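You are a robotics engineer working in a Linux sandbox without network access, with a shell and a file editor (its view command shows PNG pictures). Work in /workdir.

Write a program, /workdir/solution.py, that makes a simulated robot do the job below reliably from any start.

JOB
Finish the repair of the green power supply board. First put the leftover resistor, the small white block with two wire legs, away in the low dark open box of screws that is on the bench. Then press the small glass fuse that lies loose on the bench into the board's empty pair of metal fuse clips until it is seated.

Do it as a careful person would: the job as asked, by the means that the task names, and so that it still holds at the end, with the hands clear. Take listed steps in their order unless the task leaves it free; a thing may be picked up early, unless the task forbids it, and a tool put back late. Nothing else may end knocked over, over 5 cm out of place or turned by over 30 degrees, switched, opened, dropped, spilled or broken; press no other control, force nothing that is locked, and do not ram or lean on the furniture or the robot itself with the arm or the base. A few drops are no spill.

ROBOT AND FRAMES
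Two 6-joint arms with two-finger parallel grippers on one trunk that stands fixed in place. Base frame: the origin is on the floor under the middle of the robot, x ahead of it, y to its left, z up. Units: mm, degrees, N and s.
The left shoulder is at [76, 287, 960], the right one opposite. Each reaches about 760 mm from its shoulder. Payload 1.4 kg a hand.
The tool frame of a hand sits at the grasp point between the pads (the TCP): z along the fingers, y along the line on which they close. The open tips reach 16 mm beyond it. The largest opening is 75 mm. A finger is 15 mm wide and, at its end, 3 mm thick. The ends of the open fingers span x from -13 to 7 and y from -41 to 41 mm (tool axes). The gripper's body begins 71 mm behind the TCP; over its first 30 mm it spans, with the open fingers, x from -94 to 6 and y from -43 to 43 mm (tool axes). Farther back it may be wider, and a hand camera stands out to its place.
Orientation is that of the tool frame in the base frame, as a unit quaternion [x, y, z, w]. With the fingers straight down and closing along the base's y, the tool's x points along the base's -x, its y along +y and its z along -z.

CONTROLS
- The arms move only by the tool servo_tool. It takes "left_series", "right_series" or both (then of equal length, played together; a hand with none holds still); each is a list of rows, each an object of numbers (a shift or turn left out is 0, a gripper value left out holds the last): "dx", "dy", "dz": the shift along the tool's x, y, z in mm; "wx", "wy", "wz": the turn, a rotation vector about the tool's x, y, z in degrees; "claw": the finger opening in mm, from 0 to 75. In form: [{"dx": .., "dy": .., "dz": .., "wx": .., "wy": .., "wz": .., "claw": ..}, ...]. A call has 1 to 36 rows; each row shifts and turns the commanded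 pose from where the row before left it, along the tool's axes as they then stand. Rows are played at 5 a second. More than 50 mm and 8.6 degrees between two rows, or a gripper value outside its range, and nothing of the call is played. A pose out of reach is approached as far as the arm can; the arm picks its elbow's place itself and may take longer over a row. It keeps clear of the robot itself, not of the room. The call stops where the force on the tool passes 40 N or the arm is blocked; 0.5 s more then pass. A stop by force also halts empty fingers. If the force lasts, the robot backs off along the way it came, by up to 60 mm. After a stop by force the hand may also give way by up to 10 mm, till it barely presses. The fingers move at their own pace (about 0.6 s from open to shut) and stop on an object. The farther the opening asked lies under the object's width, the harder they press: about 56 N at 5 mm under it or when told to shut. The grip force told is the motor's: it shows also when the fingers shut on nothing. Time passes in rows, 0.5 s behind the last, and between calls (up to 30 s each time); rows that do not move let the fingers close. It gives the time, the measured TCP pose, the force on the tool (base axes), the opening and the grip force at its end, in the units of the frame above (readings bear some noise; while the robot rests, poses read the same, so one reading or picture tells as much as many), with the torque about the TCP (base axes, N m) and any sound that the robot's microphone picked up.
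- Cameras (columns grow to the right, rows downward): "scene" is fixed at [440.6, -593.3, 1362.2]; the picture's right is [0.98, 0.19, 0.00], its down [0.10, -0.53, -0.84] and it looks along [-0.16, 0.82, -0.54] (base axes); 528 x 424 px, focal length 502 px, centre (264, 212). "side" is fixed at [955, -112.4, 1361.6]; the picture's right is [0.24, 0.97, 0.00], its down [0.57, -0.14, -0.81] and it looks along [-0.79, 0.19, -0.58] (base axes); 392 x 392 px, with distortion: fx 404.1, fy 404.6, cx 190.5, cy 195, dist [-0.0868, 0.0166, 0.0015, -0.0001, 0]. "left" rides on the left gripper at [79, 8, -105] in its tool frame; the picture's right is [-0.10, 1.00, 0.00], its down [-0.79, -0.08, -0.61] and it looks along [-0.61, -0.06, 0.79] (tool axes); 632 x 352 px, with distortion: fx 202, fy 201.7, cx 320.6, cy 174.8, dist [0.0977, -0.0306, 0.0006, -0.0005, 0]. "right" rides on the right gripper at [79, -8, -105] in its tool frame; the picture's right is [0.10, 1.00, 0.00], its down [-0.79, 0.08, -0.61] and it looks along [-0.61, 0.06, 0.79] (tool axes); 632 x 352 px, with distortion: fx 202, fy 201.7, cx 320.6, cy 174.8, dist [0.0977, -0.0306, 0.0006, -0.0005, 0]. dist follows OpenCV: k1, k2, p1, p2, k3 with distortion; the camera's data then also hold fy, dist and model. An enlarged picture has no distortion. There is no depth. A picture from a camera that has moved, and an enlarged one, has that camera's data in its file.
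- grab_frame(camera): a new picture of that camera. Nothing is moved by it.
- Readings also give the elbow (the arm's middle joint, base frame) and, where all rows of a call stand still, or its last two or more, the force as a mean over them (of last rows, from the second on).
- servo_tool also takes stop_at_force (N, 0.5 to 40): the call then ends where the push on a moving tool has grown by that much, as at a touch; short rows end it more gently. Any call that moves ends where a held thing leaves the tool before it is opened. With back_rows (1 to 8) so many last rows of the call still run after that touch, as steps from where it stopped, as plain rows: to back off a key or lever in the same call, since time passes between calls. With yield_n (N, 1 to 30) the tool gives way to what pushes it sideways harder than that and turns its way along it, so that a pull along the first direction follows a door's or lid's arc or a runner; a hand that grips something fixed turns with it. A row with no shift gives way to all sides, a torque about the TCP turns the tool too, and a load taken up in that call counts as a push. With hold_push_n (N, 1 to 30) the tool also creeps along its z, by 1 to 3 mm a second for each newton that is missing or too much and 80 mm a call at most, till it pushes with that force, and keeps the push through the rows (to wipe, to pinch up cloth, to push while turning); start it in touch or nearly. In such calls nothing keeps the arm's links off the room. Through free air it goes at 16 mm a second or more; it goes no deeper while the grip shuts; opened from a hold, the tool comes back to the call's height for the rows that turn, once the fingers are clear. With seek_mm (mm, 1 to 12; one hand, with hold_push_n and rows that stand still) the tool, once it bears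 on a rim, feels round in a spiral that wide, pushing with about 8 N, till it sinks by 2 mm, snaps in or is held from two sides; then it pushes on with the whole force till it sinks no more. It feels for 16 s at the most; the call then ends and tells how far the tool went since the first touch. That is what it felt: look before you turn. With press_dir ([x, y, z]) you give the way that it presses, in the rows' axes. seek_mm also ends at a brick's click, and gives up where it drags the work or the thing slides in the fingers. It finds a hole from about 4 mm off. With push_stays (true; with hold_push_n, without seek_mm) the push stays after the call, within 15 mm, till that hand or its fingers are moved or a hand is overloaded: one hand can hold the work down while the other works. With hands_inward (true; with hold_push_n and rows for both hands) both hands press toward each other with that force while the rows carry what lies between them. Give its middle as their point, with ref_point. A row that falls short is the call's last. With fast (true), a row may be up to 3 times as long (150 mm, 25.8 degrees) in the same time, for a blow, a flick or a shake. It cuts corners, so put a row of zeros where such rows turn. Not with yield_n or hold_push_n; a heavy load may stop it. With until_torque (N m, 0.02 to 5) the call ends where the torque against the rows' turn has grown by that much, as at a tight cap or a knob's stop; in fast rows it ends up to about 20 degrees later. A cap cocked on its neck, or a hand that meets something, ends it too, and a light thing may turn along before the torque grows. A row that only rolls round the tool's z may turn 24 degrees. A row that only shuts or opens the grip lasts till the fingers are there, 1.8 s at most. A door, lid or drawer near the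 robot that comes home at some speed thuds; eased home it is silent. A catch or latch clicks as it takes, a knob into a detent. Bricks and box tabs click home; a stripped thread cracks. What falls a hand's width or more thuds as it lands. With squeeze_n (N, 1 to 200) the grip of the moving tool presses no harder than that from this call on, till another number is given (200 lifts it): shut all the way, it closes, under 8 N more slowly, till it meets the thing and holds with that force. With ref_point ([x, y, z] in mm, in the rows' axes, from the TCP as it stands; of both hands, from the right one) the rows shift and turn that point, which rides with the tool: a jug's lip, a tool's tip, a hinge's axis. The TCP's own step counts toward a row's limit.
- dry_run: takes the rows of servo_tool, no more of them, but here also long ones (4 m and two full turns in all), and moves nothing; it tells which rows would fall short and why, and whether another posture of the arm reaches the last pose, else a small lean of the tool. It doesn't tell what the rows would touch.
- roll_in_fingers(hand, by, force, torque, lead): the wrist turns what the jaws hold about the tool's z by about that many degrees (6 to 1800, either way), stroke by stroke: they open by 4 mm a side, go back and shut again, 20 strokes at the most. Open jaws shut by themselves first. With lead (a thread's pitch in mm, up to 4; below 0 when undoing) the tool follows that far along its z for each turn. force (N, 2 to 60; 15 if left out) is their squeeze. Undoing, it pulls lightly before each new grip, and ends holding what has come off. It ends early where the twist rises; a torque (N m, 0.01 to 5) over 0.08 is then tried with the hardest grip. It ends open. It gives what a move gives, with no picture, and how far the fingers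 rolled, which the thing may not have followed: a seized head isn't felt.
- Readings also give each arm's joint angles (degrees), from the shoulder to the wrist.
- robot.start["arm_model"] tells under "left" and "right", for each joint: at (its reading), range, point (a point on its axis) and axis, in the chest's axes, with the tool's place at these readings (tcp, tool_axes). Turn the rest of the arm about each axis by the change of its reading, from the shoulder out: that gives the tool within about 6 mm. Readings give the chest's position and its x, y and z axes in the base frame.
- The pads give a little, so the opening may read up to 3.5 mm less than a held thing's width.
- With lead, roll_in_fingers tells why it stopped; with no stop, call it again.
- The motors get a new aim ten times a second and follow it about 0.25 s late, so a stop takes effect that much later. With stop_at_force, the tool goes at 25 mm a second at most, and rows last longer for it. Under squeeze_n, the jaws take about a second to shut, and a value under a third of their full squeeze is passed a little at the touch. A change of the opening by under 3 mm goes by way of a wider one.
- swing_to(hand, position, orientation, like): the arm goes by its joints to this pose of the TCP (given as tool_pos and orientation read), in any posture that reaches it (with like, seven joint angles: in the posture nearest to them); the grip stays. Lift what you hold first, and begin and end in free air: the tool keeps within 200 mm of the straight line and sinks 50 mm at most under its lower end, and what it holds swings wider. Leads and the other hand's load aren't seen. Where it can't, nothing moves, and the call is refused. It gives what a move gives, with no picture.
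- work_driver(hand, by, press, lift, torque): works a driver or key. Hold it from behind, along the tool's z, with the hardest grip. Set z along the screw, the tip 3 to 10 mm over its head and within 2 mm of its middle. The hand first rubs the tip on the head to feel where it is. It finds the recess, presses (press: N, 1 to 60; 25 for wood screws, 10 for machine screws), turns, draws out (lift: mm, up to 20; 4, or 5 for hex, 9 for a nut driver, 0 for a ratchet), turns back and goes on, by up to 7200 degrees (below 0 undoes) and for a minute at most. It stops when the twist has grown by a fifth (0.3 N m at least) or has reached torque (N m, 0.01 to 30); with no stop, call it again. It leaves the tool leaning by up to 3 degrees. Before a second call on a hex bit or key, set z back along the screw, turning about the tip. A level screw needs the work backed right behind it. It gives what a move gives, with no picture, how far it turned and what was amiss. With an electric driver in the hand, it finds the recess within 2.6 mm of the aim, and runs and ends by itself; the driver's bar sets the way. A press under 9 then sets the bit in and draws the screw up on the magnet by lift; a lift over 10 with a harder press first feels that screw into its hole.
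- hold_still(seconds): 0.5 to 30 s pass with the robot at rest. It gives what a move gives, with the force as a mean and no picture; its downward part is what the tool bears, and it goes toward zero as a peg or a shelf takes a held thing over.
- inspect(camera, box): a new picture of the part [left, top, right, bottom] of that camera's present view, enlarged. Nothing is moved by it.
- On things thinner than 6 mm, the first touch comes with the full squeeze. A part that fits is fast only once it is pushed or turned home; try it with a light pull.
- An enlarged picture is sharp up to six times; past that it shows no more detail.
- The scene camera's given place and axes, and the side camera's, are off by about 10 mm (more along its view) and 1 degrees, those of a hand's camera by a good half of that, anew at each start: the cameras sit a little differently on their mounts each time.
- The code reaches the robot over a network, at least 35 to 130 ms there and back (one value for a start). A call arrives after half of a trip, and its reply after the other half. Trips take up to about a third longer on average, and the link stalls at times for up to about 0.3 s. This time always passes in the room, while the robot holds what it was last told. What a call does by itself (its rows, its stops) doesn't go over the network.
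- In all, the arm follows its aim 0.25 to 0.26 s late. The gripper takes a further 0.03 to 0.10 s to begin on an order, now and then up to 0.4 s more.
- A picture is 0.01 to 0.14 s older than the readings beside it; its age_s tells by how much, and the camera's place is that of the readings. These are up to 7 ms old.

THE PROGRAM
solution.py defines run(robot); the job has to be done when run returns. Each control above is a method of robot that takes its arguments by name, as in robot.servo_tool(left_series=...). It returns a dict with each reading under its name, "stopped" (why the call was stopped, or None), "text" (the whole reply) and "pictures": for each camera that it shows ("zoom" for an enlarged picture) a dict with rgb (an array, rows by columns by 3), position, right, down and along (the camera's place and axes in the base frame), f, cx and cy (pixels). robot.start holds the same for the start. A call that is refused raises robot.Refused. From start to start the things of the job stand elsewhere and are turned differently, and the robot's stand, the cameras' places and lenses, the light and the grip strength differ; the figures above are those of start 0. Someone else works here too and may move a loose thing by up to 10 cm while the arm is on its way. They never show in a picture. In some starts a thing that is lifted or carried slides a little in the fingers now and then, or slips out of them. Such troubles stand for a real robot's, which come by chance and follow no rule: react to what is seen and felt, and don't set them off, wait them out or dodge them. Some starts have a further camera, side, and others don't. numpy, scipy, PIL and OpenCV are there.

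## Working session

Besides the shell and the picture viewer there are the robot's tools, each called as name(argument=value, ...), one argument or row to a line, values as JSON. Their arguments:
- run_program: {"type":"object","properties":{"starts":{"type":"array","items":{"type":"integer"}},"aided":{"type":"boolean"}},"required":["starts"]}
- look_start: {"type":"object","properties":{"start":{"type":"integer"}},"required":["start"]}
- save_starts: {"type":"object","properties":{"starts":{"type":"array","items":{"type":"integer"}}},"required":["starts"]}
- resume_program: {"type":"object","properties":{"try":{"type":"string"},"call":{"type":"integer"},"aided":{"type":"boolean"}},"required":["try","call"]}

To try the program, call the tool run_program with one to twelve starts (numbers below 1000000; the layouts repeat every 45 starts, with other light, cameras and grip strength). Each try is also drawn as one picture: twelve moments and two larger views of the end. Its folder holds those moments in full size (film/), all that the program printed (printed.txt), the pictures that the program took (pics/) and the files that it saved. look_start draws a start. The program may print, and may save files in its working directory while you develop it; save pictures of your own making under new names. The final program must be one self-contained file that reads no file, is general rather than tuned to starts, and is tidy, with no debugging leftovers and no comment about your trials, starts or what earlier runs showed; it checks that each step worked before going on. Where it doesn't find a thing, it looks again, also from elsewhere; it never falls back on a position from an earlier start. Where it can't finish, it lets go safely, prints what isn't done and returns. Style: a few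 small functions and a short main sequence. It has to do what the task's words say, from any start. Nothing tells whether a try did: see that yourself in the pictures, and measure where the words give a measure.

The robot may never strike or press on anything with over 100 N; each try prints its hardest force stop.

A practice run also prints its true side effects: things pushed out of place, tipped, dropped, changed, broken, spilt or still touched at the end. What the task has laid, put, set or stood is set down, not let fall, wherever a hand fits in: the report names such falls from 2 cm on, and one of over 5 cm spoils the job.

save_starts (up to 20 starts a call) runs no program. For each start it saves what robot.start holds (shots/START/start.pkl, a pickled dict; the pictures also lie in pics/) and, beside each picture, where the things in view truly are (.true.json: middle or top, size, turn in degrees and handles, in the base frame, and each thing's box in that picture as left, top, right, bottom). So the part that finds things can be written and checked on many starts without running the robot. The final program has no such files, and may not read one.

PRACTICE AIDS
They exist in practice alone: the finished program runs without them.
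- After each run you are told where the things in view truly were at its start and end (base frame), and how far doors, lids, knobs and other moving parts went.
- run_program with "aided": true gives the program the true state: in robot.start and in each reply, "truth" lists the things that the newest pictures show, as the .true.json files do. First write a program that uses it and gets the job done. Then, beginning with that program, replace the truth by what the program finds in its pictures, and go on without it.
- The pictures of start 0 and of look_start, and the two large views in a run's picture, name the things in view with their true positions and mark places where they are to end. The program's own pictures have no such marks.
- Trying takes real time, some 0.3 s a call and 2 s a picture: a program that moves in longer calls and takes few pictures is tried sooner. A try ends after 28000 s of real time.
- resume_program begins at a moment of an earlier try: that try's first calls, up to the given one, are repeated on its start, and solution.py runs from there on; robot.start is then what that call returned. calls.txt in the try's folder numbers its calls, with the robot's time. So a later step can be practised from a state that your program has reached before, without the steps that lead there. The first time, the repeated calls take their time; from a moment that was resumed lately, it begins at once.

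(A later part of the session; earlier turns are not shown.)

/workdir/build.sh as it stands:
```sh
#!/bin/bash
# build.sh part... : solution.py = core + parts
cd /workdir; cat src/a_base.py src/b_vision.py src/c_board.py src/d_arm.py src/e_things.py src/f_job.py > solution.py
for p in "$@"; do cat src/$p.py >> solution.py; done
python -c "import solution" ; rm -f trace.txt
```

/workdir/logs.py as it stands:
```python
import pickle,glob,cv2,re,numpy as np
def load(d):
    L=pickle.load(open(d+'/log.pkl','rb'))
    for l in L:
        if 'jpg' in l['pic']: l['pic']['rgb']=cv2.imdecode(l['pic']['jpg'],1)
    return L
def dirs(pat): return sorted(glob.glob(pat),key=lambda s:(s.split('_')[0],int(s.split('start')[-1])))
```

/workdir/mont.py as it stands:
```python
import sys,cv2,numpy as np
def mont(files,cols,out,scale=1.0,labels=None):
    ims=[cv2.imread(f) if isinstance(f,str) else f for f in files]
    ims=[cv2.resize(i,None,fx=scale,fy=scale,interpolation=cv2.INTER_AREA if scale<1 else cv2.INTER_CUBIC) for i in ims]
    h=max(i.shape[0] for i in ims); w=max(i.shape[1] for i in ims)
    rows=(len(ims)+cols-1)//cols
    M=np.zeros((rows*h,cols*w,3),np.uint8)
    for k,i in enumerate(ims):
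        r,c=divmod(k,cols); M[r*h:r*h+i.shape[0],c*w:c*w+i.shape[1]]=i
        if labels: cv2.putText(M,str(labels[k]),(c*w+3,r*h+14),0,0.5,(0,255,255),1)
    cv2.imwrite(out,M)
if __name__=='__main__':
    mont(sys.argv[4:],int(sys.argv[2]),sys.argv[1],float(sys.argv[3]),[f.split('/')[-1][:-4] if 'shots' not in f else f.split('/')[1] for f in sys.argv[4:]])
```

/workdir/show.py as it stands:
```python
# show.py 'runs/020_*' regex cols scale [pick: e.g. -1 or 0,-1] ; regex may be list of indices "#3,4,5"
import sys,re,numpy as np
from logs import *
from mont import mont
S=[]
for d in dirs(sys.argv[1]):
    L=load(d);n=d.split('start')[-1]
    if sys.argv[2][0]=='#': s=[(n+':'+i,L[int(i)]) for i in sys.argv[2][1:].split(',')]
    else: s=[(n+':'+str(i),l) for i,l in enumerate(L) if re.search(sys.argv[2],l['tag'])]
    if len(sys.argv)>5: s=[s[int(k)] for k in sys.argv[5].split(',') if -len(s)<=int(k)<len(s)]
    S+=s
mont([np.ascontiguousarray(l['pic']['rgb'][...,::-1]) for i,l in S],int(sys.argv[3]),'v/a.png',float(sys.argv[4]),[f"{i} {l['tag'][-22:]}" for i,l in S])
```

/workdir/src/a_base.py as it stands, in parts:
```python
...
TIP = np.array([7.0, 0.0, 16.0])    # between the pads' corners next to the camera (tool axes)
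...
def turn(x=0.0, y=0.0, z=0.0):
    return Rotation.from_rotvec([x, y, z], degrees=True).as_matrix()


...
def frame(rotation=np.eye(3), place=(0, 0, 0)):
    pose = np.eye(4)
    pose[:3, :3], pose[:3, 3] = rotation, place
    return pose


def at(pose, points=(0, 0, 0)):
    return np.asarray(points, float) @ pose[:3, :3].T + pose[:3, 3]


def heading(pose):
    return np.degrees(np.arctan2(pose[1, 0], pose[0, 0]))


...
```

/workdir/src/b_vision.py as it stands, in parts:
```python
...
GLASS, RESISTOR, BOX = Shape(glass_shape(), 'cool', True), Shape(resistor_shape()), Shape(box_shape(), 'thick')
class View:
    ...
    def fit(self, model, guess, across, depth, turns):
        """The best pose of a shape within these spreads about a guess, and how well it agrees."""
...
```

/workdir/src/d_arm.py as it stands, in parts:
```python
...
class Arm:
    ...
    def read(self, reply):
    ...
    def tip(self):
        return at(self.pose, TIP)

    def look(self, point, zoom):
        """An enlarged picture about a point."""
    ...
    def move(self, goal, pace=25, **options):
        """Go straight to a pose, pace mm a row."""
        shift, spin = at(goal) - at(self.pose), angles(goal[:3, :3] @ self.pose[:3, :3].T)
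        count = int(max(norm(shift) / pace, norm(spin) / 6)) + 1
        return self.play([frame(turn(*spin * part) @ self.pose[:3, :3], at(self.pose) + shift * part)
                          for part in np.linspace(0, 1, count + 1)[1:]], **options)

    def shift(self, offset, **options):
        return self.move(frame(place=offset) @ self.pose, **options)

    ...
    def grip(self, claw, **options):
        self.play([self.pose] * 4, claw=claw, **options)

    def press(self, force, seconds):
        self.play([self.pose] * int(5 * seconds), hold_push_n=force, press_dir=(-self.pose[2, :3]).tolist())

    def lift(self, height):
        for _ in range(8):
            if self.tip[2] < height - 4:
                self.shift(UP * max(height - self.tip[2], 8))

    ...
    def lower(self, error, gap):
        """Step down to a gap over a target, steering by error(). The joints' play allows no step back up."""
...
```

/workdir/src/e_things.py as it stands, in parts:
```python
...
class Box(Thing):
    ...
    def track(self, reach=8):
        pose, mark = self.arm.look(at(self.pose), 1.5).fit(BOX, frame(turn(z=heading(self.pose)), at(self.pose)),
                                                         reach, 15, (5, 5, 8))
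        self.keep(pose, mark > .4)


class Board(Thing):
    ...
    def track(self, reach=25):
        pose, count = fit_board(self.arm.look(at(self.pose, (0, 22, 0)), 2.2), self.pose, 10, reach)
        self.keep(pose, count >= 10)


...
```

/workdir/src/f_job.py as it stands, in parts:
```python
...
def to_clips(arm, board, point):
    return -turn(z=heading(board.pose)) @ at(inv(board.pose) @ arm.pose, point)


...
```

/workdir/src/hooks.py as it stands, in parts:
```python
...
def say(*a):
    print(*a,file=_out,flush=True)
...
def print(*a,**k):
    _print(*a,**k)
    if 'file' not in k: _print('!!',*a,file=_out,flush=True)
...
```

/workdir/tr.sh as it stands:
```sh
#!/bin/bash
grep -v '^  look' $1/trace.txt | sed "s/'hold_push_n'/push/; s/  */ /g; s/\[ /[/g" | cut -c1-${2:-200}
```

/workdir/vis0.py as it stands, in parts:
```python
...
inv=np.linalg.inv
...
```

View /workdir/v/a.png

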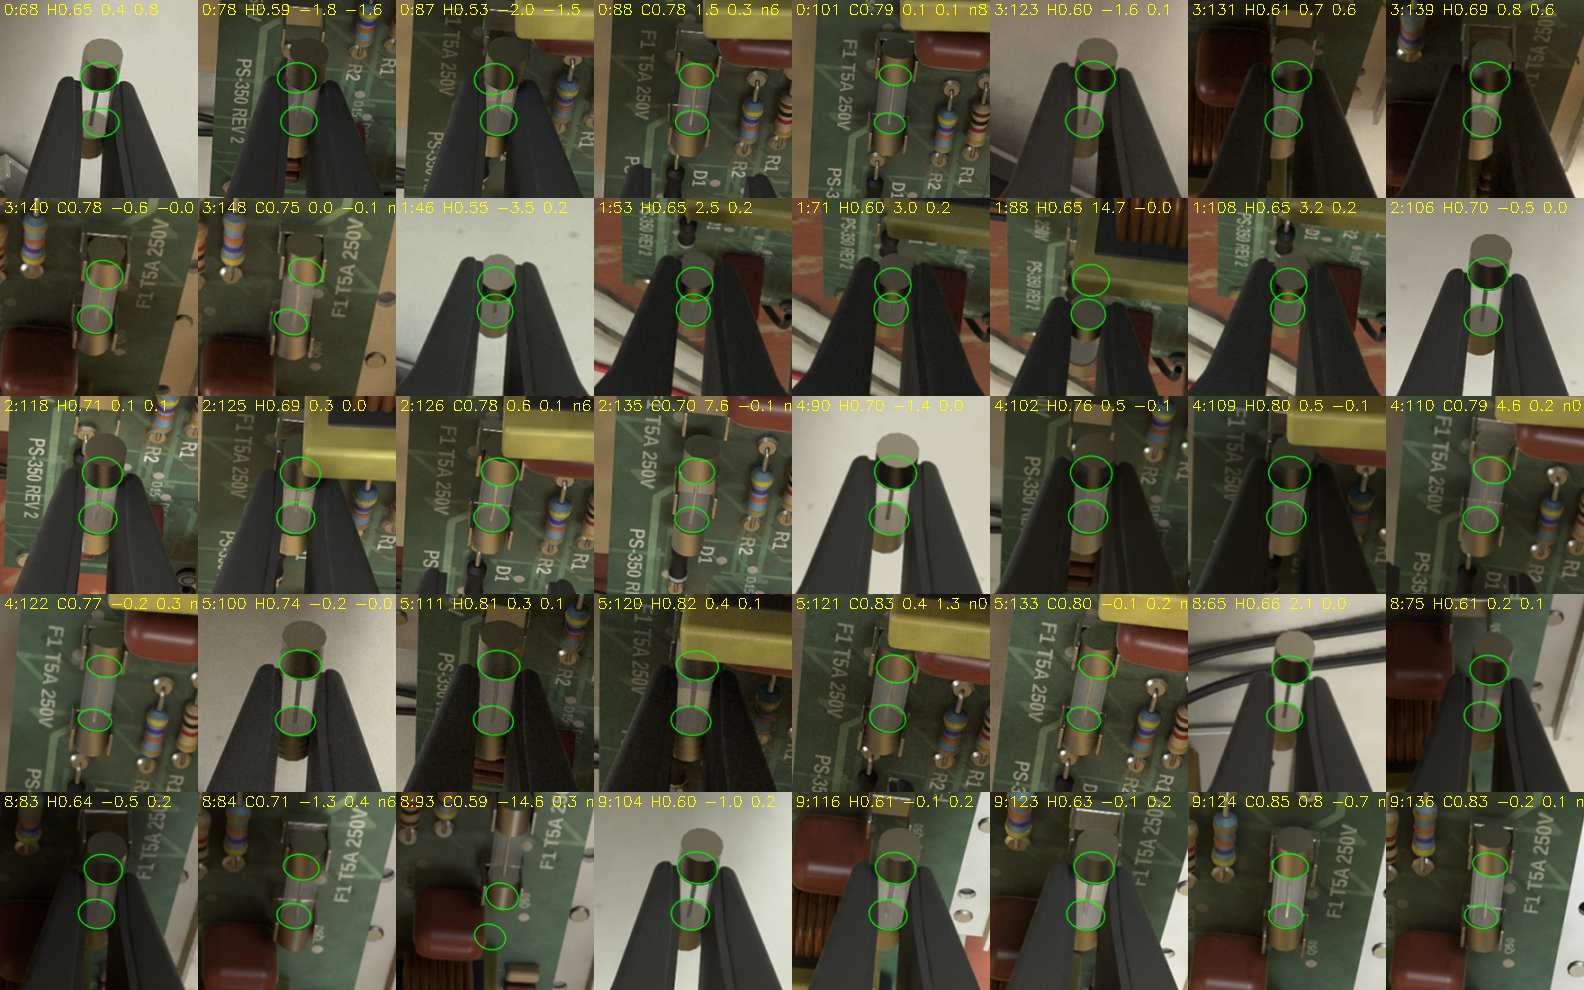

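```bash
cd /workdir; for d in runs/020_start0 runs/020_start3 runs/021_start[24589]; do echo == $d; ./tr.sh $d 260 | grep -B4 -A2 -m1 "press_home.press" | sed 's/seat_fuse.//; s/press_home.//; s/tip \[[0-9]\{3\}[^]]*\]//; s/BOARD \([0-9]*\) \[[^]]*\] yaw [^ ]*/B\1/; s/stops so far.*//' | cut -c1-130; grep -c "heard" $d/trace.txt; grep -h "fuse" $d/trace.txt | grep "look.*press_home_r" | sed "s/.*\(' fuse'[^)]*\)).*/\1/"; done
```

```text
== runs/020_start0
t134.7 r lower.shift d [-0.4 0.1 -3. ] got [1.1 0.5 -0.2]  F [0.7 0. 1.3] w 0.0 
 #98 B22 tip [1.6 -0.8 11.1] tilts [0.4 -17.2 -0.3]
t135.5 r lower.shift d [-1.1 -0.2 -3. ] got [-1.4 -0.5 -3.6]  F [5.1 1.9 4.6] w 0.0 heard: snap
 #99 B22 tip [-0.2 -0.3 7.2] tilts [0.3 -16.9 -0.3]
t138.2 r press d [0. 0. 0.] got [-0.9 -0.8 -0.2]  F [3.7 0.7 5.8] w 0.0 {push: 3} 
t139.2 r lift.shift d [0. 0. 40.] got [-2.3 -1.3 19.4]  F [0.5 -0.7 -1.6] w 0.0 
t139.9 r lift.shift d [0. 0. 20.6] got [-0.4 -0.4 20. ]  F [-7. -4.7 -3.2] w 0.0 
1
' fuse', [499.0, -53.0, 819.0], -140.0, 0
' fuse', [498.0, -54.0, 819.0], -140.0, 0
== runs/020_start3
t204.1 r lower.shift d [1.7 -1.1 -3. ] got [2. 0. -0.1]  F [-3.6 -1.9 0. ] w 0.0 
 #145 B15 tip [1. -1.2 15.3] tilts [2.3 -26. 0.5]
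t205.0 r lower.shift d [0.1 -1. -3. ] got [-0.4 -0.4 -5.7]  F [3.5 4.3 0.2] w 0.0 
 #146 B17 tip [-0. -0.5 9. ] tilts [2. -26.1 0.4]
t207.8 r press d [0. 0. 0.] got [-0.7 0.9 -1.7]  F [6.2 8.4 5.1] w 0.0 {push: 3} heard: snap 
t208.7 r lift.shift d [0. 0. 40.] got [-0.5 -0.2 34. ]  F [-7.7 -8. -2.3] w 0.0 
t209.5 r lift.shift d [0. 0. 8.] got [1.4 1. 13. ]  F [-7.1 -6.8 -2.6] w 0.0 
1
' fuse', [453.0, 56.0, 819.0], 146.0, 0
' fuse', [452.0, 57.0, 819.0], 146.0, 0
== runs/021_start2
t168.4 r lower.shift d [-1. -0.9 -3. ] got [-0.6 -0.4 -4.1]  F [0.7 0.9 1. ] w 0.0 
 #132 B21 tip [1.7 0.5 14.8] tilts [-0. -22. 0.1]
t169.5 r lower.shift d [-0.7 -0.8 -3. ] got [-1.3 -0.9 -7.4]  F [3.6 3. 1.5] w 0.0 
 #133 B21 tip [0.1 0.5 7.4] tilts [-0. -21.7 0.1]
t172.4 r press d [0. 0. 0.] got [1.3 1.3 -1. ]  F [3.1 1.9 3.7] w 0.0 {push: 3} 
t175.0 r press d [0. 0. 0.] got [3.6 2.6 -1.3]  F [4. 1.7 7.5] w 0.0 {push: 8} 
t176.1 r lift.shift d [0. 0. 40.] got [-5.3 -3.2 13. ]  F [-9.5 -5.2 -1.3] w 0.0 
0
' fuse', [521.0, -5.0, 819.0], -148.0, 45
' fuse', [528.0, -1.0, 819.0], -148.0, 45
== runs/021_start4
t171.0 r lower.shift d [-0.2 0. -3. ] got [0.4 0.1 -2.3]  F [0.2 1.6 1.1] w 0.0 
 #119 B21 tip [0.9 0.5 11.7] tilts [-1.7 -16.9 0.2]
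t172.1 r lower.shift d [-0.6 -0. -3. ] got [-0.9 -0.8 -3.3]  F [5.1 2.1 0.6] w 0.0 
 #120 B20 tip [-0.2 -0.8 7.6] tilts [-1.8 -16.9 0.2]
t174.8 r press d [0. 0. 0.] got [-1.2 0.3 -0.6]  F [1. 1.6 6.5] w 0.0 {push: 3} heard: snap
t175.8 r lift.shift d [0. 0. 40.] got [-3.5 -2.1 17.5]  F [-1.5 -1.1 -2.9] w 0.0 
t176.6 r lift.shift d [0. 0. 22.5] got [0.2 0.1 24.3]  F [-1.5 -0.7 -3.1] w 0.0 
1
' fuse', [467.0, -120.0, 819.0], 157.0, 0
' fuse', [465.0, -119.0, 819.0], 157.0, 0
== runs/021_start5
t206.8 r lower.shift d [-0.1 0.5 -3. ] got [0.5 1.5 -0.5]  F [-0.1 0.5 2.5] w 0.0 
 #130 B20 tip [1.6 0.7 11.9] tilts [-3.9 -20.5 0.5]
t207.8 r lower.shift d [-1.1 0. -3. ] got [-2.1 -0.9 -4.2]  F [2.1 2.2 3.3] w 0.0 heard: snap
 #131 B21 tip [0.8 -1. 7.6] tilts [-4.1 -20.5 0.5]
t210.6 r press d [0. 0. 0.] got [-0.7 -0. -0.5]  F [2. 4.2 5.6] w 0.0 {push: 3} 
t211.7 r lift.shift d [0. 0. 40.] got [-5.2 -4.4 14.9]  F [-1.2 -0.2 -2.9] w 0.0 
t212.7 r lift.shift d [0. 0. 25.1] got [-0.7 -1.1 27.4]  F [-3.7 -1.8 -2.1] w 0.0 
1
' fuse', [453.0, -42.0, 819.0], 161.0, 0
' fuse', [454.0, -42.0, 819.0], 161.0, 0
== runs/021_start8
t131.8 r lower.shift d [-0.3 0.1 -3. ] got [-1. -1.3 -5.1]  F [9.2 5.8 -0.3] w 0.0 
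 #90 B19 tip [0.9 -0.7 9.9] tilts [4.2 -23.1 0.5]
t132.8 r lower.shift d [0.4 0.6 -3. ] got [-0.4 -0.4 -2.9]  F [3.3 1. 2. ] w 0.0 heard: snap
 #91 B17 tip [1.6 -0.1 7.7] tilts [4. -22.9 0.4]
t135.7 r press d [0. 0. 0.] got [-0.3 -1.5 -0.8]  F [6.8 2.5 3.6] w 0.0 {push: 3} 
t136.7 r lift.shift d [0. 0. 40.] got [3.3 0.8 41.1]  F [-12.4 -5.9 -2.6] w 0.0 
 #92 B24 tip [0.7 2.9 48.5] tilts [2.6 -23.7 0.4]
1
' fuse', [505.0, -32.0, 819.0], -89.0, 0
' fuse', [505.0, -33.0, 819.0], -89.0, 0
== runs/021_start9
t186.6 r lower.shift d [-0.1 -0.5 -3. ] got [-0.7 -1.6 -3.3]  F [-0.6 0.5 2.1] w 0.0 
 #133 B18 tip [-0.3 -0.4 10.7] tilts [-2.2 -20.8 -0.4]
t187.5 r lower.shift d [0.2 -0.2 -3. ] got [-0.1 -1.4 -3.3]  F [2. 0. 2.] w 0.0 
 #134 B18 tip [-0.1 -0.3 7.7] tilts [-2.2 -20.8 -0.3]
t190.3 r press d [0. 0. 0.] got [0.2 0.4 -0.3]  F [2.1 1.1 5.4] w 0.0 {push: 3} heard: snap
t191.3 r lift.shift d [0. 0. 40.] got [-6.1 -4.2 14.8]  F [-1.2 -1.8 -3.5] w 0.0 
t192.3 r lift.shift d [0. 0. 25.2] got [2.2 0.3 26.3]  F [5.3 3.9 -0.8] w 0.0 
1
' fuse', [414.0, -14.0, 819.0], -93.0, 0
' fuse', [414.0, -13.0, 819.0], -93.0, 0
```

```bash
cd /workdir; python - <<'E'
from logs import *
for d in dirs('runs/02[01]_*'):
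    last=None;o=[]
    for i,l in enumerate(load(d)):
        for t in l['truth']:
            if 'fuse' in t['name'] and t['tilt']!=last: last=t['tilt'];o.append(f"{i}{l['tag'].split('.')[-2 if 'track' in l['tag'] and '.' in l['tag'] else -1][:6]}:{last}")
    print(d[5:],' '.join(o[:22]))
E
awk '$2>158 && $2<173' runs/021_start2/calls.txt | tr '\n' ';'; python - <<'E'
import json,glob
for f in glob.glob('/workdir/shots/0/pics/*.true.json'):
    for t in json.load(open(f))['things']:
        if 'fuse' in t['name']: print(t)
E
```

```text
020_start0 0calibr:0 68measur:9 69lay_in:4 70lay_in:3 88press_:0
020_start3 0calibr:0 124lay_in:10 125lay_in:7 127lower:6 138lower:7 140press_:0
021_start1 0calibr:0 46measur:44 47lay_in:47 48lay_in:46 52lower:45 55lower:46 60search:42 62lay_in:50 63lay_in:49 66lower:48 67lower:49 76search:50 79lay_in:48 81lower:49 83lower:48 85lower:49 87lower:48 90lower:49 95lower:50 97search:46 99lay_in:50 100lay_in:49
021_start2 0calibr:0 106measur:44 107lay_in:45
021_start4 0calibr:0 90measur:24 91lay_in:14 110press_:0
021_start5 63search:0 100measur:3 101lay_in:9 121press_:0
021_start6 
021_start7 
021_start8 32search:0 65measur:4 67lay_in:3 74lower:4 84press_:0
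021_start9 77search:0 104measur:1 105lay_in:2 124press_:0 134lower:1 135press_:0
220 158.9 s servo_tool;221 160.0 s servo_tool;222 160.9 s servo_tool;223 161.0 s inspect;224 162.9 s servo_tool;225 163.0 s inspect;226 164.0 s servo_tool;227 164.1 s inspect;228 165.1 s servo_tool;229 165.2 s inspect;230 166.2 s servo_tool;231 166.3 s inspect;232 167.3 s servo_tool;233 167.5 s inspect;234 168.4 s servo_tool;235 168.5 s inspect;236 169.5 s servo_tool;237 169.7 s inspect;238 172.4 s servo_tool;{'name': 'glass fuse', 'centre': [440.0, -180.0, 783.0], 'size': [20.0, 5.0, 5.0], 'yaw': -90.0, 'tilt': 0, 'foot_top_z': [780.0, 785.0]}
{'name': 'glass fuse', 'centre': [440.0, -180.0, 783.0], 'size': [20.0, 5.0, 5.0], 'yaw': -90.0, 'tilt': 0, 'foot_top_z': [780.0, 785.0], 'box': [331, 412, 336, 424]}
{'name': 'glass fuse', 'centre': [440.0, -180.0, 783.0], 'size': [20.0, 5.0, 5.0], 'yaw': -90.0, 'tilt': 0, 'foot_top_z': [780.0, 785.0]}
{'name': 'glass fuse', 'centre': [440.0, -180.0, 783.0], 'size': [20.0, 5.0, 5.0], 'yaw': -90.0, 'tilt': 0, 'foot_top_z': [780.0, 785.0]}
```

```bash
cd /workdir; cat > src/resume.py <<'E'

def resumed(robot, side, rundir, index):
    """dev: an Arm and the board pose as they were at a look of an earlier try"""
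    n=int(rundir.split('start')[-1]);st=pickle.load(open(f'/workdir/shots/{n}/start.pkl','rb'))
    class R:
        start=st
        def __getattr__(s,k): return getattr(robot,k)
    A=Arm(R(),side);L=pickle.load(open(f'/workdir/runs/{rundir}/log.pkl','rb'));l=L[index]
    A.mount=inv(l['pose'])@l['camera'];A.held=l['held'];A.read(robot.servo_tool(**{side+'_series':[{}]}))
    B=Board(A,'board',(410,-80));B.pose=[f[3] for k in L[:index+1] for f in k['fits'] if f[0]=='BOARD' and f[4]>9][-1]
    return A,B
def tf():
    t=TRUTH.get('glass fuse');return t and (t['centre'],t['yaw'],t['tilt'])
def where_fuse(A,B,reach=8):
    B.track();v=A.look(at(B.pose),6);b=B.pose
    p,m=v.fit(GLASS,b@frame(place=(0,0,4.6)),reach,0,(0,8,8));e=at(inv(b),v.eye);q=at(inv(b)@p);q=e+(q-e)*(4.6-e[2])/(q[2]-e[2])
    say('FUSE at',q,'%.2f'%m,tf(),'snapped',A.snapped);return q
E
cat > src/x5.py <<'E'

def _run(robot):
    A,B=resumed(robot,'right','021_start2',132)
    def error():
        B.track();return to_clips(A,B,TIP)
    A.lower(error,9)
    for k in range(7):
        e=error();A.shift(np.r_[.6*e[:2],-3]);where_fuse(A,B,4)
        if A.snapped: break
    A.lift(A.tip[2]+35);where_fuse(A,B)
E
./build.sh hooks resume x5; ls /workdir/shots/2/
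```

```text
pics
start.pkl
```

resume_program(
  try="runs/021_start2",
  call=235,
  aided=true,
)

```text
start 2: the program ran to its end; ended at 184 s after 36 calls; force stops 0; side effects: none; picture: runs/022_start2/film.png
truly, at the start (base frame, mm): power resistor middle [306.0, 55.0, 784.0], turned 178.0 degrees; box of wood screws middle [408.0, 285.0, 806.0], turned 94.0 degrees; power supply board middle [485.0, 24.0, 813.0], turned 32.0 degrees; glass fuse middle [390.0, -130.0, 783.0], turned -90.0 degrees; fan rotor middle [482.0, 29.0, 797.0], turned to -0.0 degrees (shut 0.0, open 360.0); board wire middle [590.0, 34.0, 790.0]; board wire middle [593.0, 25.0, 790.0]
truly, at the end (base frame, mm): power resistor middle [404.0, 284.0, 787.0], turned 95.0 degrees; box of wood screws middle [408.0, 285.0, 806.0], turned 94.0 degrees; power supply board middle [485.0, 24.0, 813.0], turned 32.0 degrees; glass fuse middle [524.0, -3.0, 819.0], turned -148.0 degrees; fan rotor middle [482.0, 29.0, 797.0], turned to -0.0 degrees (shut 0.0, open 360.0); board wire middle [593.0, 25.0, 790.0]; board wire middle [590.0, 34.0, 790.0]; air gun hose middle [677.0, -56.0, 811.0]; iron cord middle [702.0, -161.0, 788.0]; air heat knob middle [766.0, 86.0, 848.0], turned to 0.0 degrees (shut 0.0, open 270.0); air flow knob middle [784.0, 39.0, 848.0], turned to 135.0 degrees (shut 0.0, open 270.0); air switch middle [786.0, 61.0, 809.0], turned to -12.0 degrees (shut -12.0, open 12.0); iron heat knob middle [801.0, -8.0, 848.0], turned to 0.0 degrees (shut 0.0, open 270.0); iron switch middle [800.0, 24.0, 809.0], turned to -12.0 degrees (shut -12.0, open 12.0); alcohol spray bottle trigger middle [849.0, -150.0, 960.0], turned to -0.0 degrees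 (shut 0.0, open 20.0); hot air gun middle [900.0, -37.0, 896.0], turned 21.0 degrees
truly, parts that move: fan rotor turns from 0 (shut) to 360 (open) degrees: -0 at the start, -0 to -0 on the way, -0 at the end; right bench drawer slides from 0 (shut) to 300 (open) mm: 0 at the start, 0 to 0 on the way, 0 at the end; left bench drawer slides from 0 (shut) to 300 (open) mm: 0 at the start, 0 to 0 on the way, 0 at the end; air heat knob turns from 0 (shut) to 270 (open) degrees: 0 at the start, 0 to 0 on the way, 0 at the end; air flow knob turns from 0 (shut) to 270 (open) degrees: 135 at the start, 135 to 135 on the way, 135 at the end; iron heat knob turns from 0 (shut) to 270 (open) degrees: 0 at the start, 0 to 0 on the way, 0 at the end; iron switch turns from -12 (shut) to 12 (open) degrees: -12 at the start, -12 to -12 on the way, -12 at the end; air switch turns from -12 (shut) to 12 (open) degrees: -12 at the start, -12 to -12 on the way, -12 at the end
```

```bash
cd /workdir; ./tr.sh runs/022_start2 260 | grep -v GLASS | sed 's/tip \[[0-9]\{3\}[^]]*\]//; s/BOARD \([0-9]*\) \[[^]]*\] yaw [^ ]*/B\1/; s/tilts.*//' | cut -c1-120 | uniq | tail -32; python show.py runs/022_start2 'where_fuse_r' 4 .6
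```

```text
 #2 B20 tip [-0.4 0.5 7.4] 
t171.9 r shift d [0.3 -0.1 -3. ] got [0. 0.5 -0.6]  F [1.8 0.8 3.2] w 0.0 
 #3 B21 tip [0.1 0.4 7.2] 
FUSE at [0.6 -0. 4.6] 0.55 ([522.0, -5.0, 819.0], -148.0, 45) snapped False
 #5 B20 tip [0.4 0.5 7.2] 
t173.4 r shift d [-0.1 -0.4 -3. ] got [-0.1 0.6 -0.5]  F [0.4 0.4 3.3] w 0.0 
 #6 B21 tip [1.2 0.4 7.1] 
FUSE at [0.9 -0.2 4.6] 0.54 ([523.0, -4.0, 819.0], -148.0, 45) snapped False
 #8 B21 tip [1.6 0.4 7.1] 
t174.9 r shift d [-0.7 -0.7 -3. ] got [0.4 0.5 -0.2]  F [5.6 3.6 4.1] w 0.0 
 #9 B21 tip [2.4 0.4 7.2] 
FUSE at [2. -0. 4.6] 0.49 ([524.0, -4.0, 819.0], -148.0, 45) snapped False
 #11 B21 tip [2.7 0.3 7.2] 
t176.4 r shift d [-1.3 -1. -3. ] got [0.1 0. -1.1]  F [10.6 7.6 4.3] w 0.0 
 #12 B21 tip [2.9 0.3 6.4] 
FUSE at [1.9 -0.2 4.6] 0.52 ([525.0, -3.0, 819.0], -148.0, 46) snapped False
 #14 B21 tip [2.9 0.3 6.3] 
t178.0 r shift d [-1.5 -1. -3. ] got [-0.3 0. -0.1]  F [10.1 7.4 4.8] w 0.0 
 #15 B21 tip [3.1 0.2 6.3] 
FUSE at [1.9 -0.2 4.6] 0.53 ([525.0, -3.0, 819.0], -148.0, 46) snapped False
 #17 B20 tip [3.1 0.2 6.3] 
t179.6 r shift d [-1.5 -1. -3. ] got [-0.3 -0.1 -0.6]  F [5. 4.8 6.2] w 0.0 
 #18 B20 tip [3.2 0.2 6.2] 
FUSE at [2.3 -0.3 4.6] 0.51 ([526.0, -3.0, 819.0], -148.0, 46) snapped False
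 #20 B21 tip [3.2 0.1 6.2] 
t181.0 r shift d [-1.6 -1. -3. ] got [-0.2 0.1 -0.6]  F [5. 2.9 6.6] w 0.0 
 #21 B21 tip [3.3 0.1 6.2] 
FUSE at [2.5 -0.4 4.6] 0.52 ([526.0, -3.0, 819.0], -148.0, 46) snapped False
t182.6 r lift.shift d [0. 0. 35.] got [-8.7 -5.5 14.3]  F [-7.3 -4.6 -2.1] w 0.0 
t183.4 r lift.shift d [0. 0. 20.6] got [1. 0.7 22.1]  F [-4.4 -3.3 -1.5] w 0.0 
 #23 B24 tip [-6.4 0. 42. ] 
FUSE at [3.9 -0.2 4.6] 0.76 ([524.0, -3.0, 819.0], -148.0, 46) snapped False
```

View /workdir/v/a.png

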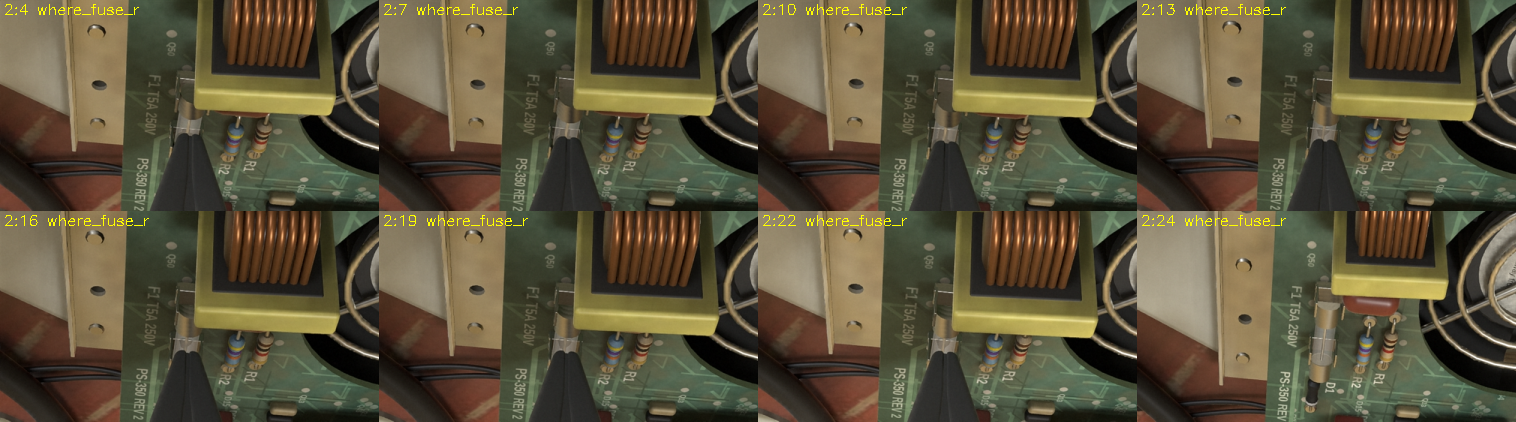

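```bash
cd /workdir; cat > src/x5.py <<'E'

def _run(robot):
    A,B=resumed(robot,'right','021_start2',115)
    point=at(A.held)
    def error():
        B.track();say(tf());return to_clips(A,B,point)
    for roll in (15,-30):
        c=frame(B.pose[:3,:3],at(A.pose@A.held))
        A.move(c@frame(turn(x=roll))@inv(c)@A.pose);error()
        if roll==15 and tf()[2]<40: roll=15;c=frame(B.pose[:3,:3],at(A.pose@A.held));A.move(c@frame(turn(x=15))@inv(c)@A.pose);break
    else:
        c=frame(B.pose[:3,:3],at(A.pose@A.held));A.move(c@frame(turn(x=-15))@inv(c)@A.pose)
    A.lower(error,8.5)
    A.held=None;A.grip(13);A.lift(A.tip[2]+25);where_fuse(A,B)
    A.grip(0);point=TIP
    A.lower(error,9.5);A.press(3,2);where_fuse(A,B,4)
    A.lift(A.tip[2]+35);where_fuse(A,B)
E
./build.sh hooks resume x5; ./tr.sh runs/021_start2 | grep -B1 -A1 "#115 " | cut -c1-120; awk '$2>147 && $2<152' runs/021_start2/calls.txt | tr '\n' ';'
```

```text
t148.9 r lay_in_clips.lower.shift d [-0.1 -0.3 -3. ] got [-1.7 -0.8 -6.8] tip [515.9 -7.5 836.7] F [-3.7 -2.2 1. ] w 4.1
 #115 BOARD 21 [519.3 -6.2 813.8] yaw 30.2 tip [-4.4 0.4 23.1] tilts [-0. -22.2 0.1] fuse [-1.6 0.4 25.3] [0.1 0.8]
t150.0 r lay_in_clips.lower.shift d [1. 0.3 -3. ] got [1.1 0.8 -0.6] tip [517.1 -7. 836.4] F [0.4 -0.3 1.4] w 4.1 
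199 147.8 s servo_tool;200 147.9 s inspect;201 148.9 s servo_tool;202 149.0 s inspect;203 150.0 s servo_tool;204 150.1 s inspect;205 151.1 s servo_tool;206 151.2 s inspect;207 151.5 s inspect;208 151.7 s inspect;
```

resume_program(
  try="runs/021_start2",
  call=202,
  aided=true,
)

```text
start 2: the program ran to its end; ended at 180 s after 44 calls; force stops 0; side effects: none; picture: runs/023_start2/film.png
truly, at the start (base frame, mm): power resistor middle [306.0, 55.0, 784.0], turned 178.0 degrees; box of wood screws middle [408.0, 285.0, 806.0], turned 94.0 degrees; power supply board middle [485.0, 24.0, 813.0], turned 32.0 degrees; glass fuse middle [390.0, -130.0, 783.0], turned -90.0 degrees; fan rotor middle [482.0, 29.0, 797.0], turned to -0.0 degrees (shut 0.0, open 360.0); board wire middle [590.0, 34.0, 790.0]; board wire middle [593.0, 25.0, 790.0]
truly, at the end (base frame, mm): power resistor middle [404.0, 284.0, 787.0], turned 95.0 degrees; box of wood screws middle [408.0, 285.0, 806.0], turned 94.0 degrees; power supply board middle [485.0, 24.0, 813.0], turned 32.0 degrees; glass fuse middle [522.0, -4.0, 819.0], turned -148.0 degrees; fan rotor middle [482.0, 29.0, 797.0], turned to -0.0 degrees (shut 0.0, open 360.0); board wire middle [593.0, 25.0, 790.0]; board wire middle [590.0, 34.0, 790.0]; air gun hose middle [677.0, -56.0, 811.0]; iron cord middle [702.0, -161.0, 788.0]; air heat knob middle [766.0, 86.0, 848.0], turned to 0.0 degrees (shut 0.0, open 270.0); air flow knob middle [784.0, 39.0, 848.0], turned to 135.0 degrees (shut 0.0, open 270.0); air switch middle [786.0, 61.0, 809.0], turned to -12.0 degrees (shut -12.0, open 12.0); iron heat knob middle [801.0, -8.0, 848.0], turned to 0.0 degrees (shut 0.0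, open 270.0); iron switch middle [800.0, 24.0, 809.0], turned to -12.0 degrees (shut -12.0, open 12.0); hot air gun middle [900.0, -37.0, 896.0], turned 21.0 degrees; alcohol spray bottle trigger middle [849.0, -150.0, 960.0], turned to -0.0 degrees (shut 0.0, open 20.0)
truly, parts that move: fan rotor turns from 0 (shut) to 360 (open) degrees: -0 at the start, -0 to -0 on the way, -0 at the end; right bench drawer slides from 0 (shut) to 300 (open) mm: 0 at the start, 0 to 0 on the way, 0 at the end; left bench drawer slides from 0 (shut) to 300 (open) mm: 0 at the start, 0 to 0 on the way, 0 at the end; air heat knob turns from 0 (shut) to 270 (open) degrees: 0 at the start, 0 to 0 on the way, 0 at the end; air flow knob turns from 0 (shut) to 270 (open) degrees: 135 at the start, 135 to 135 on the way, 135 at the end; iron heat knob turns from 0 (shut) to 270 (open) degrees: 0 at the start, 0 to 0 on the way, 0 at the end; iron switch turns from -12 (shut) to 12 (open) degrees: -12 at the start, -12 to -12 on the way, -12 at the end; air switch turns from -12 (shut) to 12 (open) degrees: -12 at the start, -12 to -12 on the way, -12 at the end
Traceback (most recent call last):
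  File "solution.py", line 763, in run
    try: _run(robot)
         ~~~~^^^^^^^
  File "solution.py", line 799, in _run
    A.lift(A.tip[2]+35);where_fuse(A,B)
                        ~~~~~~~~~~^^^^^
  File "solution.py", line 780, in where_fuse
    B.track();v=A.look(at(B.pose),6);b=B.pose
    ~~~~~~~^^
  File "solution.py", line 502, in track
    self.keep(pose, count >= 10)
    ~~~~~~~~~^^^^^^^^^^^^^^^^^^^
  File "solution.py", line 475, in keep
    raise Trouble(f'the {self.name} is not where it was')
<run_path>.Trouble: the board is not where it was
```

```bash
cd /workdir; ./tr.sh runs/023_start2 260 | grep -v GLASS | sed 's/tip \[[0-9]\{3\}[^]]*\]//; s/BOARD \([0-9]*\) \[[^]]*\] yaw [^ ]*/B\1/' | grep -v "^t.*lower.shift.*w [0-9.]* $" | cut -c1-150 | tail -50 | awk 'NR<12 || NR%3==0 || /FUSE|heard|press/'
```

```text
([520.0, -3.0, 829.0], -147.0, 16)
 #6 B18 tip [-3.6 0.7 7.2] tilts [-29.1 -20.8 0.7] fuse [-0.9 1.8 9. ] [0.3 -0.8]
([519.0, -4.0, 824.0], -147.0, 16)
 #7 B17 tip [-2.7 -0.5 6.2] tilts [-29.2 -20.9 0.8] fuse [0.1 0.6 8. ] [0.5 -0.7]
([521.0, -5.0, 823.0], -146.0, 16)
t162.2 r grip d [0. 0. 0.] got [-0. -0.4 -1.1]  F [1. 0.9 -0.1] w 13.1 
t163.3 r lift.shift d [0. 0. 25.] got [-0.5 -1.1 19.5]  F [-8.8 -7.5 -0.6] w 13.1 
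t164.2 r lift.shift d [0. 0. 8.] got [1.3 1.7 10. ]  F [1.2 1.8 0.1] w 13.1 
 #8 B24 tip [-1.9 -1.4 35. ] tilts [-29.6 -21. 0.7]
FUSE at [-0.2 0.4 4.6] 0.82 ([521.0, -5.0, 819.0], -148.0, 45) snapped False
t166.6 r grip d [0. 0. 0.] got [-0.5 -0.2 -0. ]  F [-2.2 -0.4 0.1] w 0.0 
 #10 B25 tip [-2.6 -1.6 35.4] tilts [-29.6 -20.7 0.8]
([521.0, -5.0, 819.0], -148.0, 45)
 #13 B24 tip [0.4 -1.1 23.9] tilts [-29.6 -21. 0.6]
([521.0, -5.0, 819.0], -148.0, 45)
 #16 B23 tip [-0.2 -1.2 13. ] tilts [-29.6 -20.6 0.9]
([521.0, -5.0, 819.0], -148.0, 45)
t177.4 r press d [0. 0. 0.] got [2.9 0.7 -2.6]  F [2.9 2.6 4.4] w 0.0 {push: 3} 
FUSE at [1.2 0.5 4.6] 0.68 ([523.0, -4.0, 819.0], -148.0, 46) snapped False
 #20 B0 tip [3.2 -0.1 48. ] tilts [-30.3 -22. 0.2]
 try: _run(robot)
 A.lift(A.tip[2]+35);where_fuse(A,B)
 B.track();v=A.look(at(B.pose),6);b=B.pose
 self.keep(pose, count >= 10)
 raise Trouble(f'the {self.name} is not where it was')
```

```bash
cd /workdir; cat > src/x5.py <<'E'

def _run(robot):
    A,B=resumed(robot,'right','021_start2',115)
    point=at(A.held)
    def error():
        B.track();return to_clips(A,B,point)
    for roll in (0,-10,-10,-10):
        c=frame(B.pose[:3,:3],at(A.pose@A.held))
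        A.move(c@frame(turn(x=roll))@inv(c)@A.pose)
        A.lower(error,6)
        for k in range(5):
            e=error();A.shift(np.r_[.9*e[:2],-3]);e=error();say('AT',roll,-e@turn(z=heading(B.pose)),tf(),A.F,A.snapped)
            if A.snapped: break
        if A.snapped: break
        A.lift(A.tip[2]+30)
    A.held=None;A.grip(13);A.lift(A.tip[2]+25);where_fuse(A,B)
E
./build.sh hooks resume x5
```

```text
(no output)
```

resume_program(
  try="runs/021_start2",
  call=202,
  aided=true,
)

```text
start 2: the program ran to its end; ended at 167 s after 30 calls; force stops 0; side effects: psu is still touched; fuse is still touched; picture: runs/024_start2/film.png
truly, at the start (base frame, mm): power resistor middle [306.0, 55.0, 784.0], turned 178.0 degrees; box of wood screws middle [408.0, 285.0, 806.0], turned 94.0 degrees; power supply board middle [485.0, 24.0, 813.0], turned 32.0 degrees; glass fuse middle [390.0, -130.0, 783.0], turned -90.0 degrees; fan rotor middle [482.0, 29.0, 797.0], turned to -0.0 degrees (shut 0.0, open 360.0); board wire middle [590.0, 34.0, 790.0]; board wire middle [593.0, 25.0, 790.0]
truly, at the end (base frame, mm): box of wood screws middle [408.0, 285.0, 806.0], turned 94.0 degrees; power supply board middle [485.0, 24.0, 813.0], turned 32.0 degrees; glass fuse middle [521.0, -5.0, 821.0], turned -147.0 degrees; fan rotor middle [482.0, 29.0, 797.0], turned to -0.0 degrees (shut 0.0, open 360.0); board wire middle [593.0, 25.0, 790.0]; board wire middle [590.0, 34.0, 790.0]; air gun hose middle [677.0, -56.0, 811.0]; iron cord middle [702.0, -161.0, 788.0]; air heat knob middle [766.0, 86.0, 848.0], turned to 0.0 degrees (shut 0.0, open 270.0); air flow knob middle [784.0, 39.0, 848.0], turned to 135.0 degrees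 (shut 0.0, open 270.0); air switch middle [786.0, 61.0, 809.0], turned to -12.0 degrees (shut -12.0, open 12.0); iron heat knob middle [801.0, -8.0, 848.0], turned to 0.0 degrees (shut 0.0, open 270.0); iron switch middle [800.0, 24.0, 809.0], turned to -12.0 degrees (shut -12.0, open 12.0); right bench drawer middle [481.0, -325.0, 666.0], slid to 0.0 (shut 0.0, open 300.0); hot air gun middle [900.0, -37.0, 896.0], turned 21.0 degrees; alcohol spray bottle trigger middle [849.0, -150.0, 960.0], turned to -0.0 degrees (shut 0.0, open 20.0)
truly, parts that move: fan rotor turns from 0 (shut) to 360 (open) degrees: -0 at the start, -0 to -0 on the way, -0 at the end; air heat knob turns from 0 (shut) to 270 (open) degrees: 0 at the start, 0 to 0 on the way, 0 at the end; air flow knob turns from 0 (shut) to 270 (open) degrees: 135 at the start, 135 to 135 on the way, 135 at the end; air switch turns from -12 (shut) to 12 (open) degrees: -12 at the start, -12 to -12 on the way, -12 at the end; iron heat knob turns from 0 (shut) to 270 (open) degrees: 0 at the start, 0 to 0 on the way, 0 at the end; iron switch turns from -12 (shut) to 12 (open) degrees: -12 at the start, -12 to -12 on the way, -12 at the end; right bench drawer slides from 0 (shut) to 300 (open) mm: 0 at the start, 0 to 0 on the way, 0 at the end; alcohol spray bottle trigger turns from 0 (shut) to 20 (open) degrees: -0 at the start, -0 to -0 on the way, -0 at the end
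Traceback (most recent call last):
  File "solution.py", line 763, in run
    try: _run(robot)
         ~~~~^^^^^^^
  File "solution.py", line 792, in _run
    A.lower(error,6)
    ~~~~~~~^^^^^^^^^
  File "solution.py", line 449, in lower
    raise Trouble('something is in the way of the hand')
<run_path>.Trouble: something is in the way of the hand
```

```bash
cd /workdir; ./tr.sh runs/024_start2 260 | grep -E "^AT|heard|FUSE|!!" | cut -c1-170
```

```text
!! Traceback (most recent call last):
```

```bash
cd /workdir; ./tr.sh runs/024_start2 260 | sed 's/tip \[[0-9]\{3\}[^]]*\]//; s/BOARD \([0-9]*\) \[[^]]*\] yaw [^ ]*/B\1/' | cut -c1-120 | sed -n 10,32p; grep "look" runs/024_start2/trace.txt | sed "s/.*\(' fuse'[^)]*\)).*/\1/" | tail -9; python show.py runs/024_start2 '.' 2 1 -1,-8
```

```text
 #4 B19 tip [-2.6 0.5 10.1] tilts [-0.1 -22.5 0.1] fuse [0.1 0.5 12.3] [0.1 1.2]
t156.4 r lower.shift d [0.1 -0.3 -3. ] got [0.3 1.3 -2.3]  F [6.1 3.7 2. ] w 4.1 
 #5 B17 tip [-2. 0.5 7.6] tilts [-0. -22.7 0.1] fuse [0.7 0.5 9.8] [0.1 1.3]
t157.6 r lower.shift d [-0.2 -0.5 -3. ] got [-0.5 -0.1 -3.4]  F [1.3 0.6 1.4] w 4.1 
 #6 B18 tip [-2.2 0.4 4.6] tilts [-0.1 -22.7 0.1] fuse [0.5 0.4 6.8] [0.1 1.3]
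t158.7 r lower.shift d [-0.1 -0.3 -3. ] got [-0. 0. -1.1]  F [4.2 2. 3.8] w 4.1 
 #7 B18 tip [-2.2 0.3 4. ] tilts [-0.1 -22.7 0. ] fuse [0.5 0.3 6.2] [0. 1.3]
t159.8 r lower.shift d [-0.2 -0.3 -3. ] got [-0.2 -0.5 -0.5]  F [4.7 2.1 4.7] w 4.1 
 #8 B18 tip [-2.2 0.3 4. ] tilts [-0.1 -22.9 0.1] fuse [0.5 0.3 6.2] [0.1 1.6]
t160.9 r lower.shift d [-0.1 -0.3 -3. ] got [-0.5 0.2 -0.5]  F [5.4 4.7 6.6] w 4.1 
 #9 B19 tip [-2.2 0.3 4. ] tilts [-0.1 -23. 0. ] fuse [0.5 0.3 6.3] [0. 1.6]
t162.0 r lower.shift d [-0.1 -0.3 -3. ] got [-0.3 -0.1 -0.6]  F [6.4 4.7 8.1] w 4.1 
 #10 B18 tip [-2.2 0.3 4. ] tilts [-0.1 -23. 0. ] fuse [0.5 0.3 6.2] [0. 1.7]
t163.1 r lower.shift d [-0.1 -0.3 -3. ] got [-0.7 0.5 -0.5]  F [7.3 4.8 8.2] w 4.1 
 #11 B18 tip [-2.1 0.3 3.9] tilts [-0.1 -23.1 0. ] fuse [0.5 0.3 6.1] [0. 1.8]
t164.2 r lower.shift d [-0.2 -0.3 -3. ] got [-0. -0. -0.6]  F [4.6 2. 8.5] w 4.1 
 #12 B17 tip [-2.2 0.3 3.9] tilts [-0.1 -23.5 0. ] fuse [0.5 0.3 6.2] [0. 2.2]
t165.4 r lower.shift d [-0.2 -0.3 -3. ] got [0.1 -0.1 -0.6]  F [4.4 3.4 9.9] w 4.1 
 #13 B17 tip [-2.2 0.3 3.8] tilts [-0.1 -23.5 0. ] fuse [0.5 0.3 6.1] [0. 2.2]
t166.4 r lower.shift d [-0.2 -0.3 -3. ] got [0.2 -0.3 -0.8]  F [0.9 1. 10.4] w 4.1 
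!! Traceback (most recent call last):
 File "solution.py", line 763, in run
 try: _run(robot)
' fuse', [521.0, -5.0, 825.0], -147.0, 45
' fuse', [521.0, -5.0, 822.0], -147.0, 45
' fuse', [521.0, -5.0, 821.0], -147.0, 45
' fuse', [521.0, -5.0, 821.0], -147.0, 45
' fuse', [521.0, -5.0, 821.0], -147.0, 45
' fuse', [521.0, -5.0, 821.0], -147.0, 45
' fuse', [521.0, -5.0, 821.0], -147.0, 45
' fuse', [521.0, -5.0, 821.0], -147.0, 45
' fuse', [521.0, -5.0, 821.0], -147.0, 45
```

View /workdir/v/a.png

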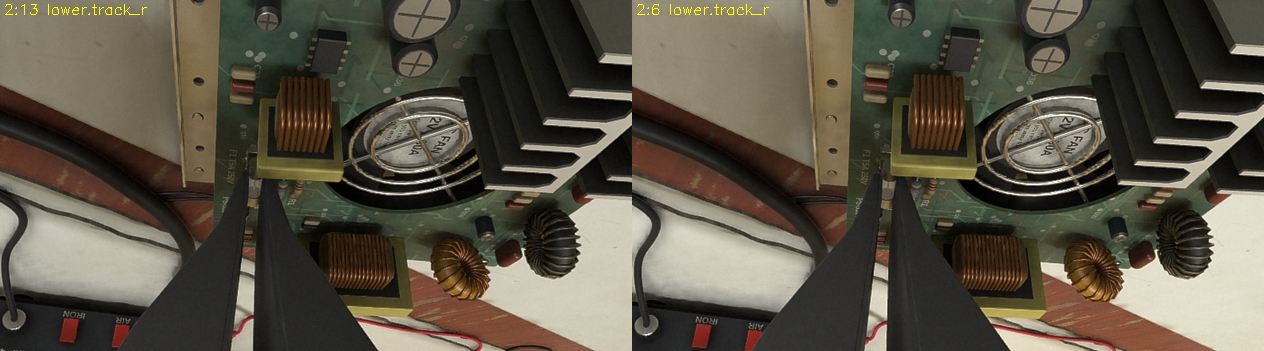

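```bash
cd /workdir
cat > src/x5.py <<'E'

def _run(robot):
    A,B=resumed(robot,'right','021_start2',132)
    def error():
        B.track();return to_clips(A,B,TIP)
    A.lower(error,9)
    R=turn(z=heading(B.pose))
    for dy in [0]+[1.5]*4+[-1.5]*9+[1.5]*5:
        e=error()@R
        A.shift(R@(.6*e[0],dy,-2 if A.F[2]<3.2 or -e[2]>7.4 else 0));e=error()@R;say('AT',dy,-e,tf(),A.F,A.snapped)
        if A.snapped: break
    A.lift(A.tip[2]+35);where_fuse(A,B)
E
./build.sh hooks resume x5
```

```text
(no output)
```

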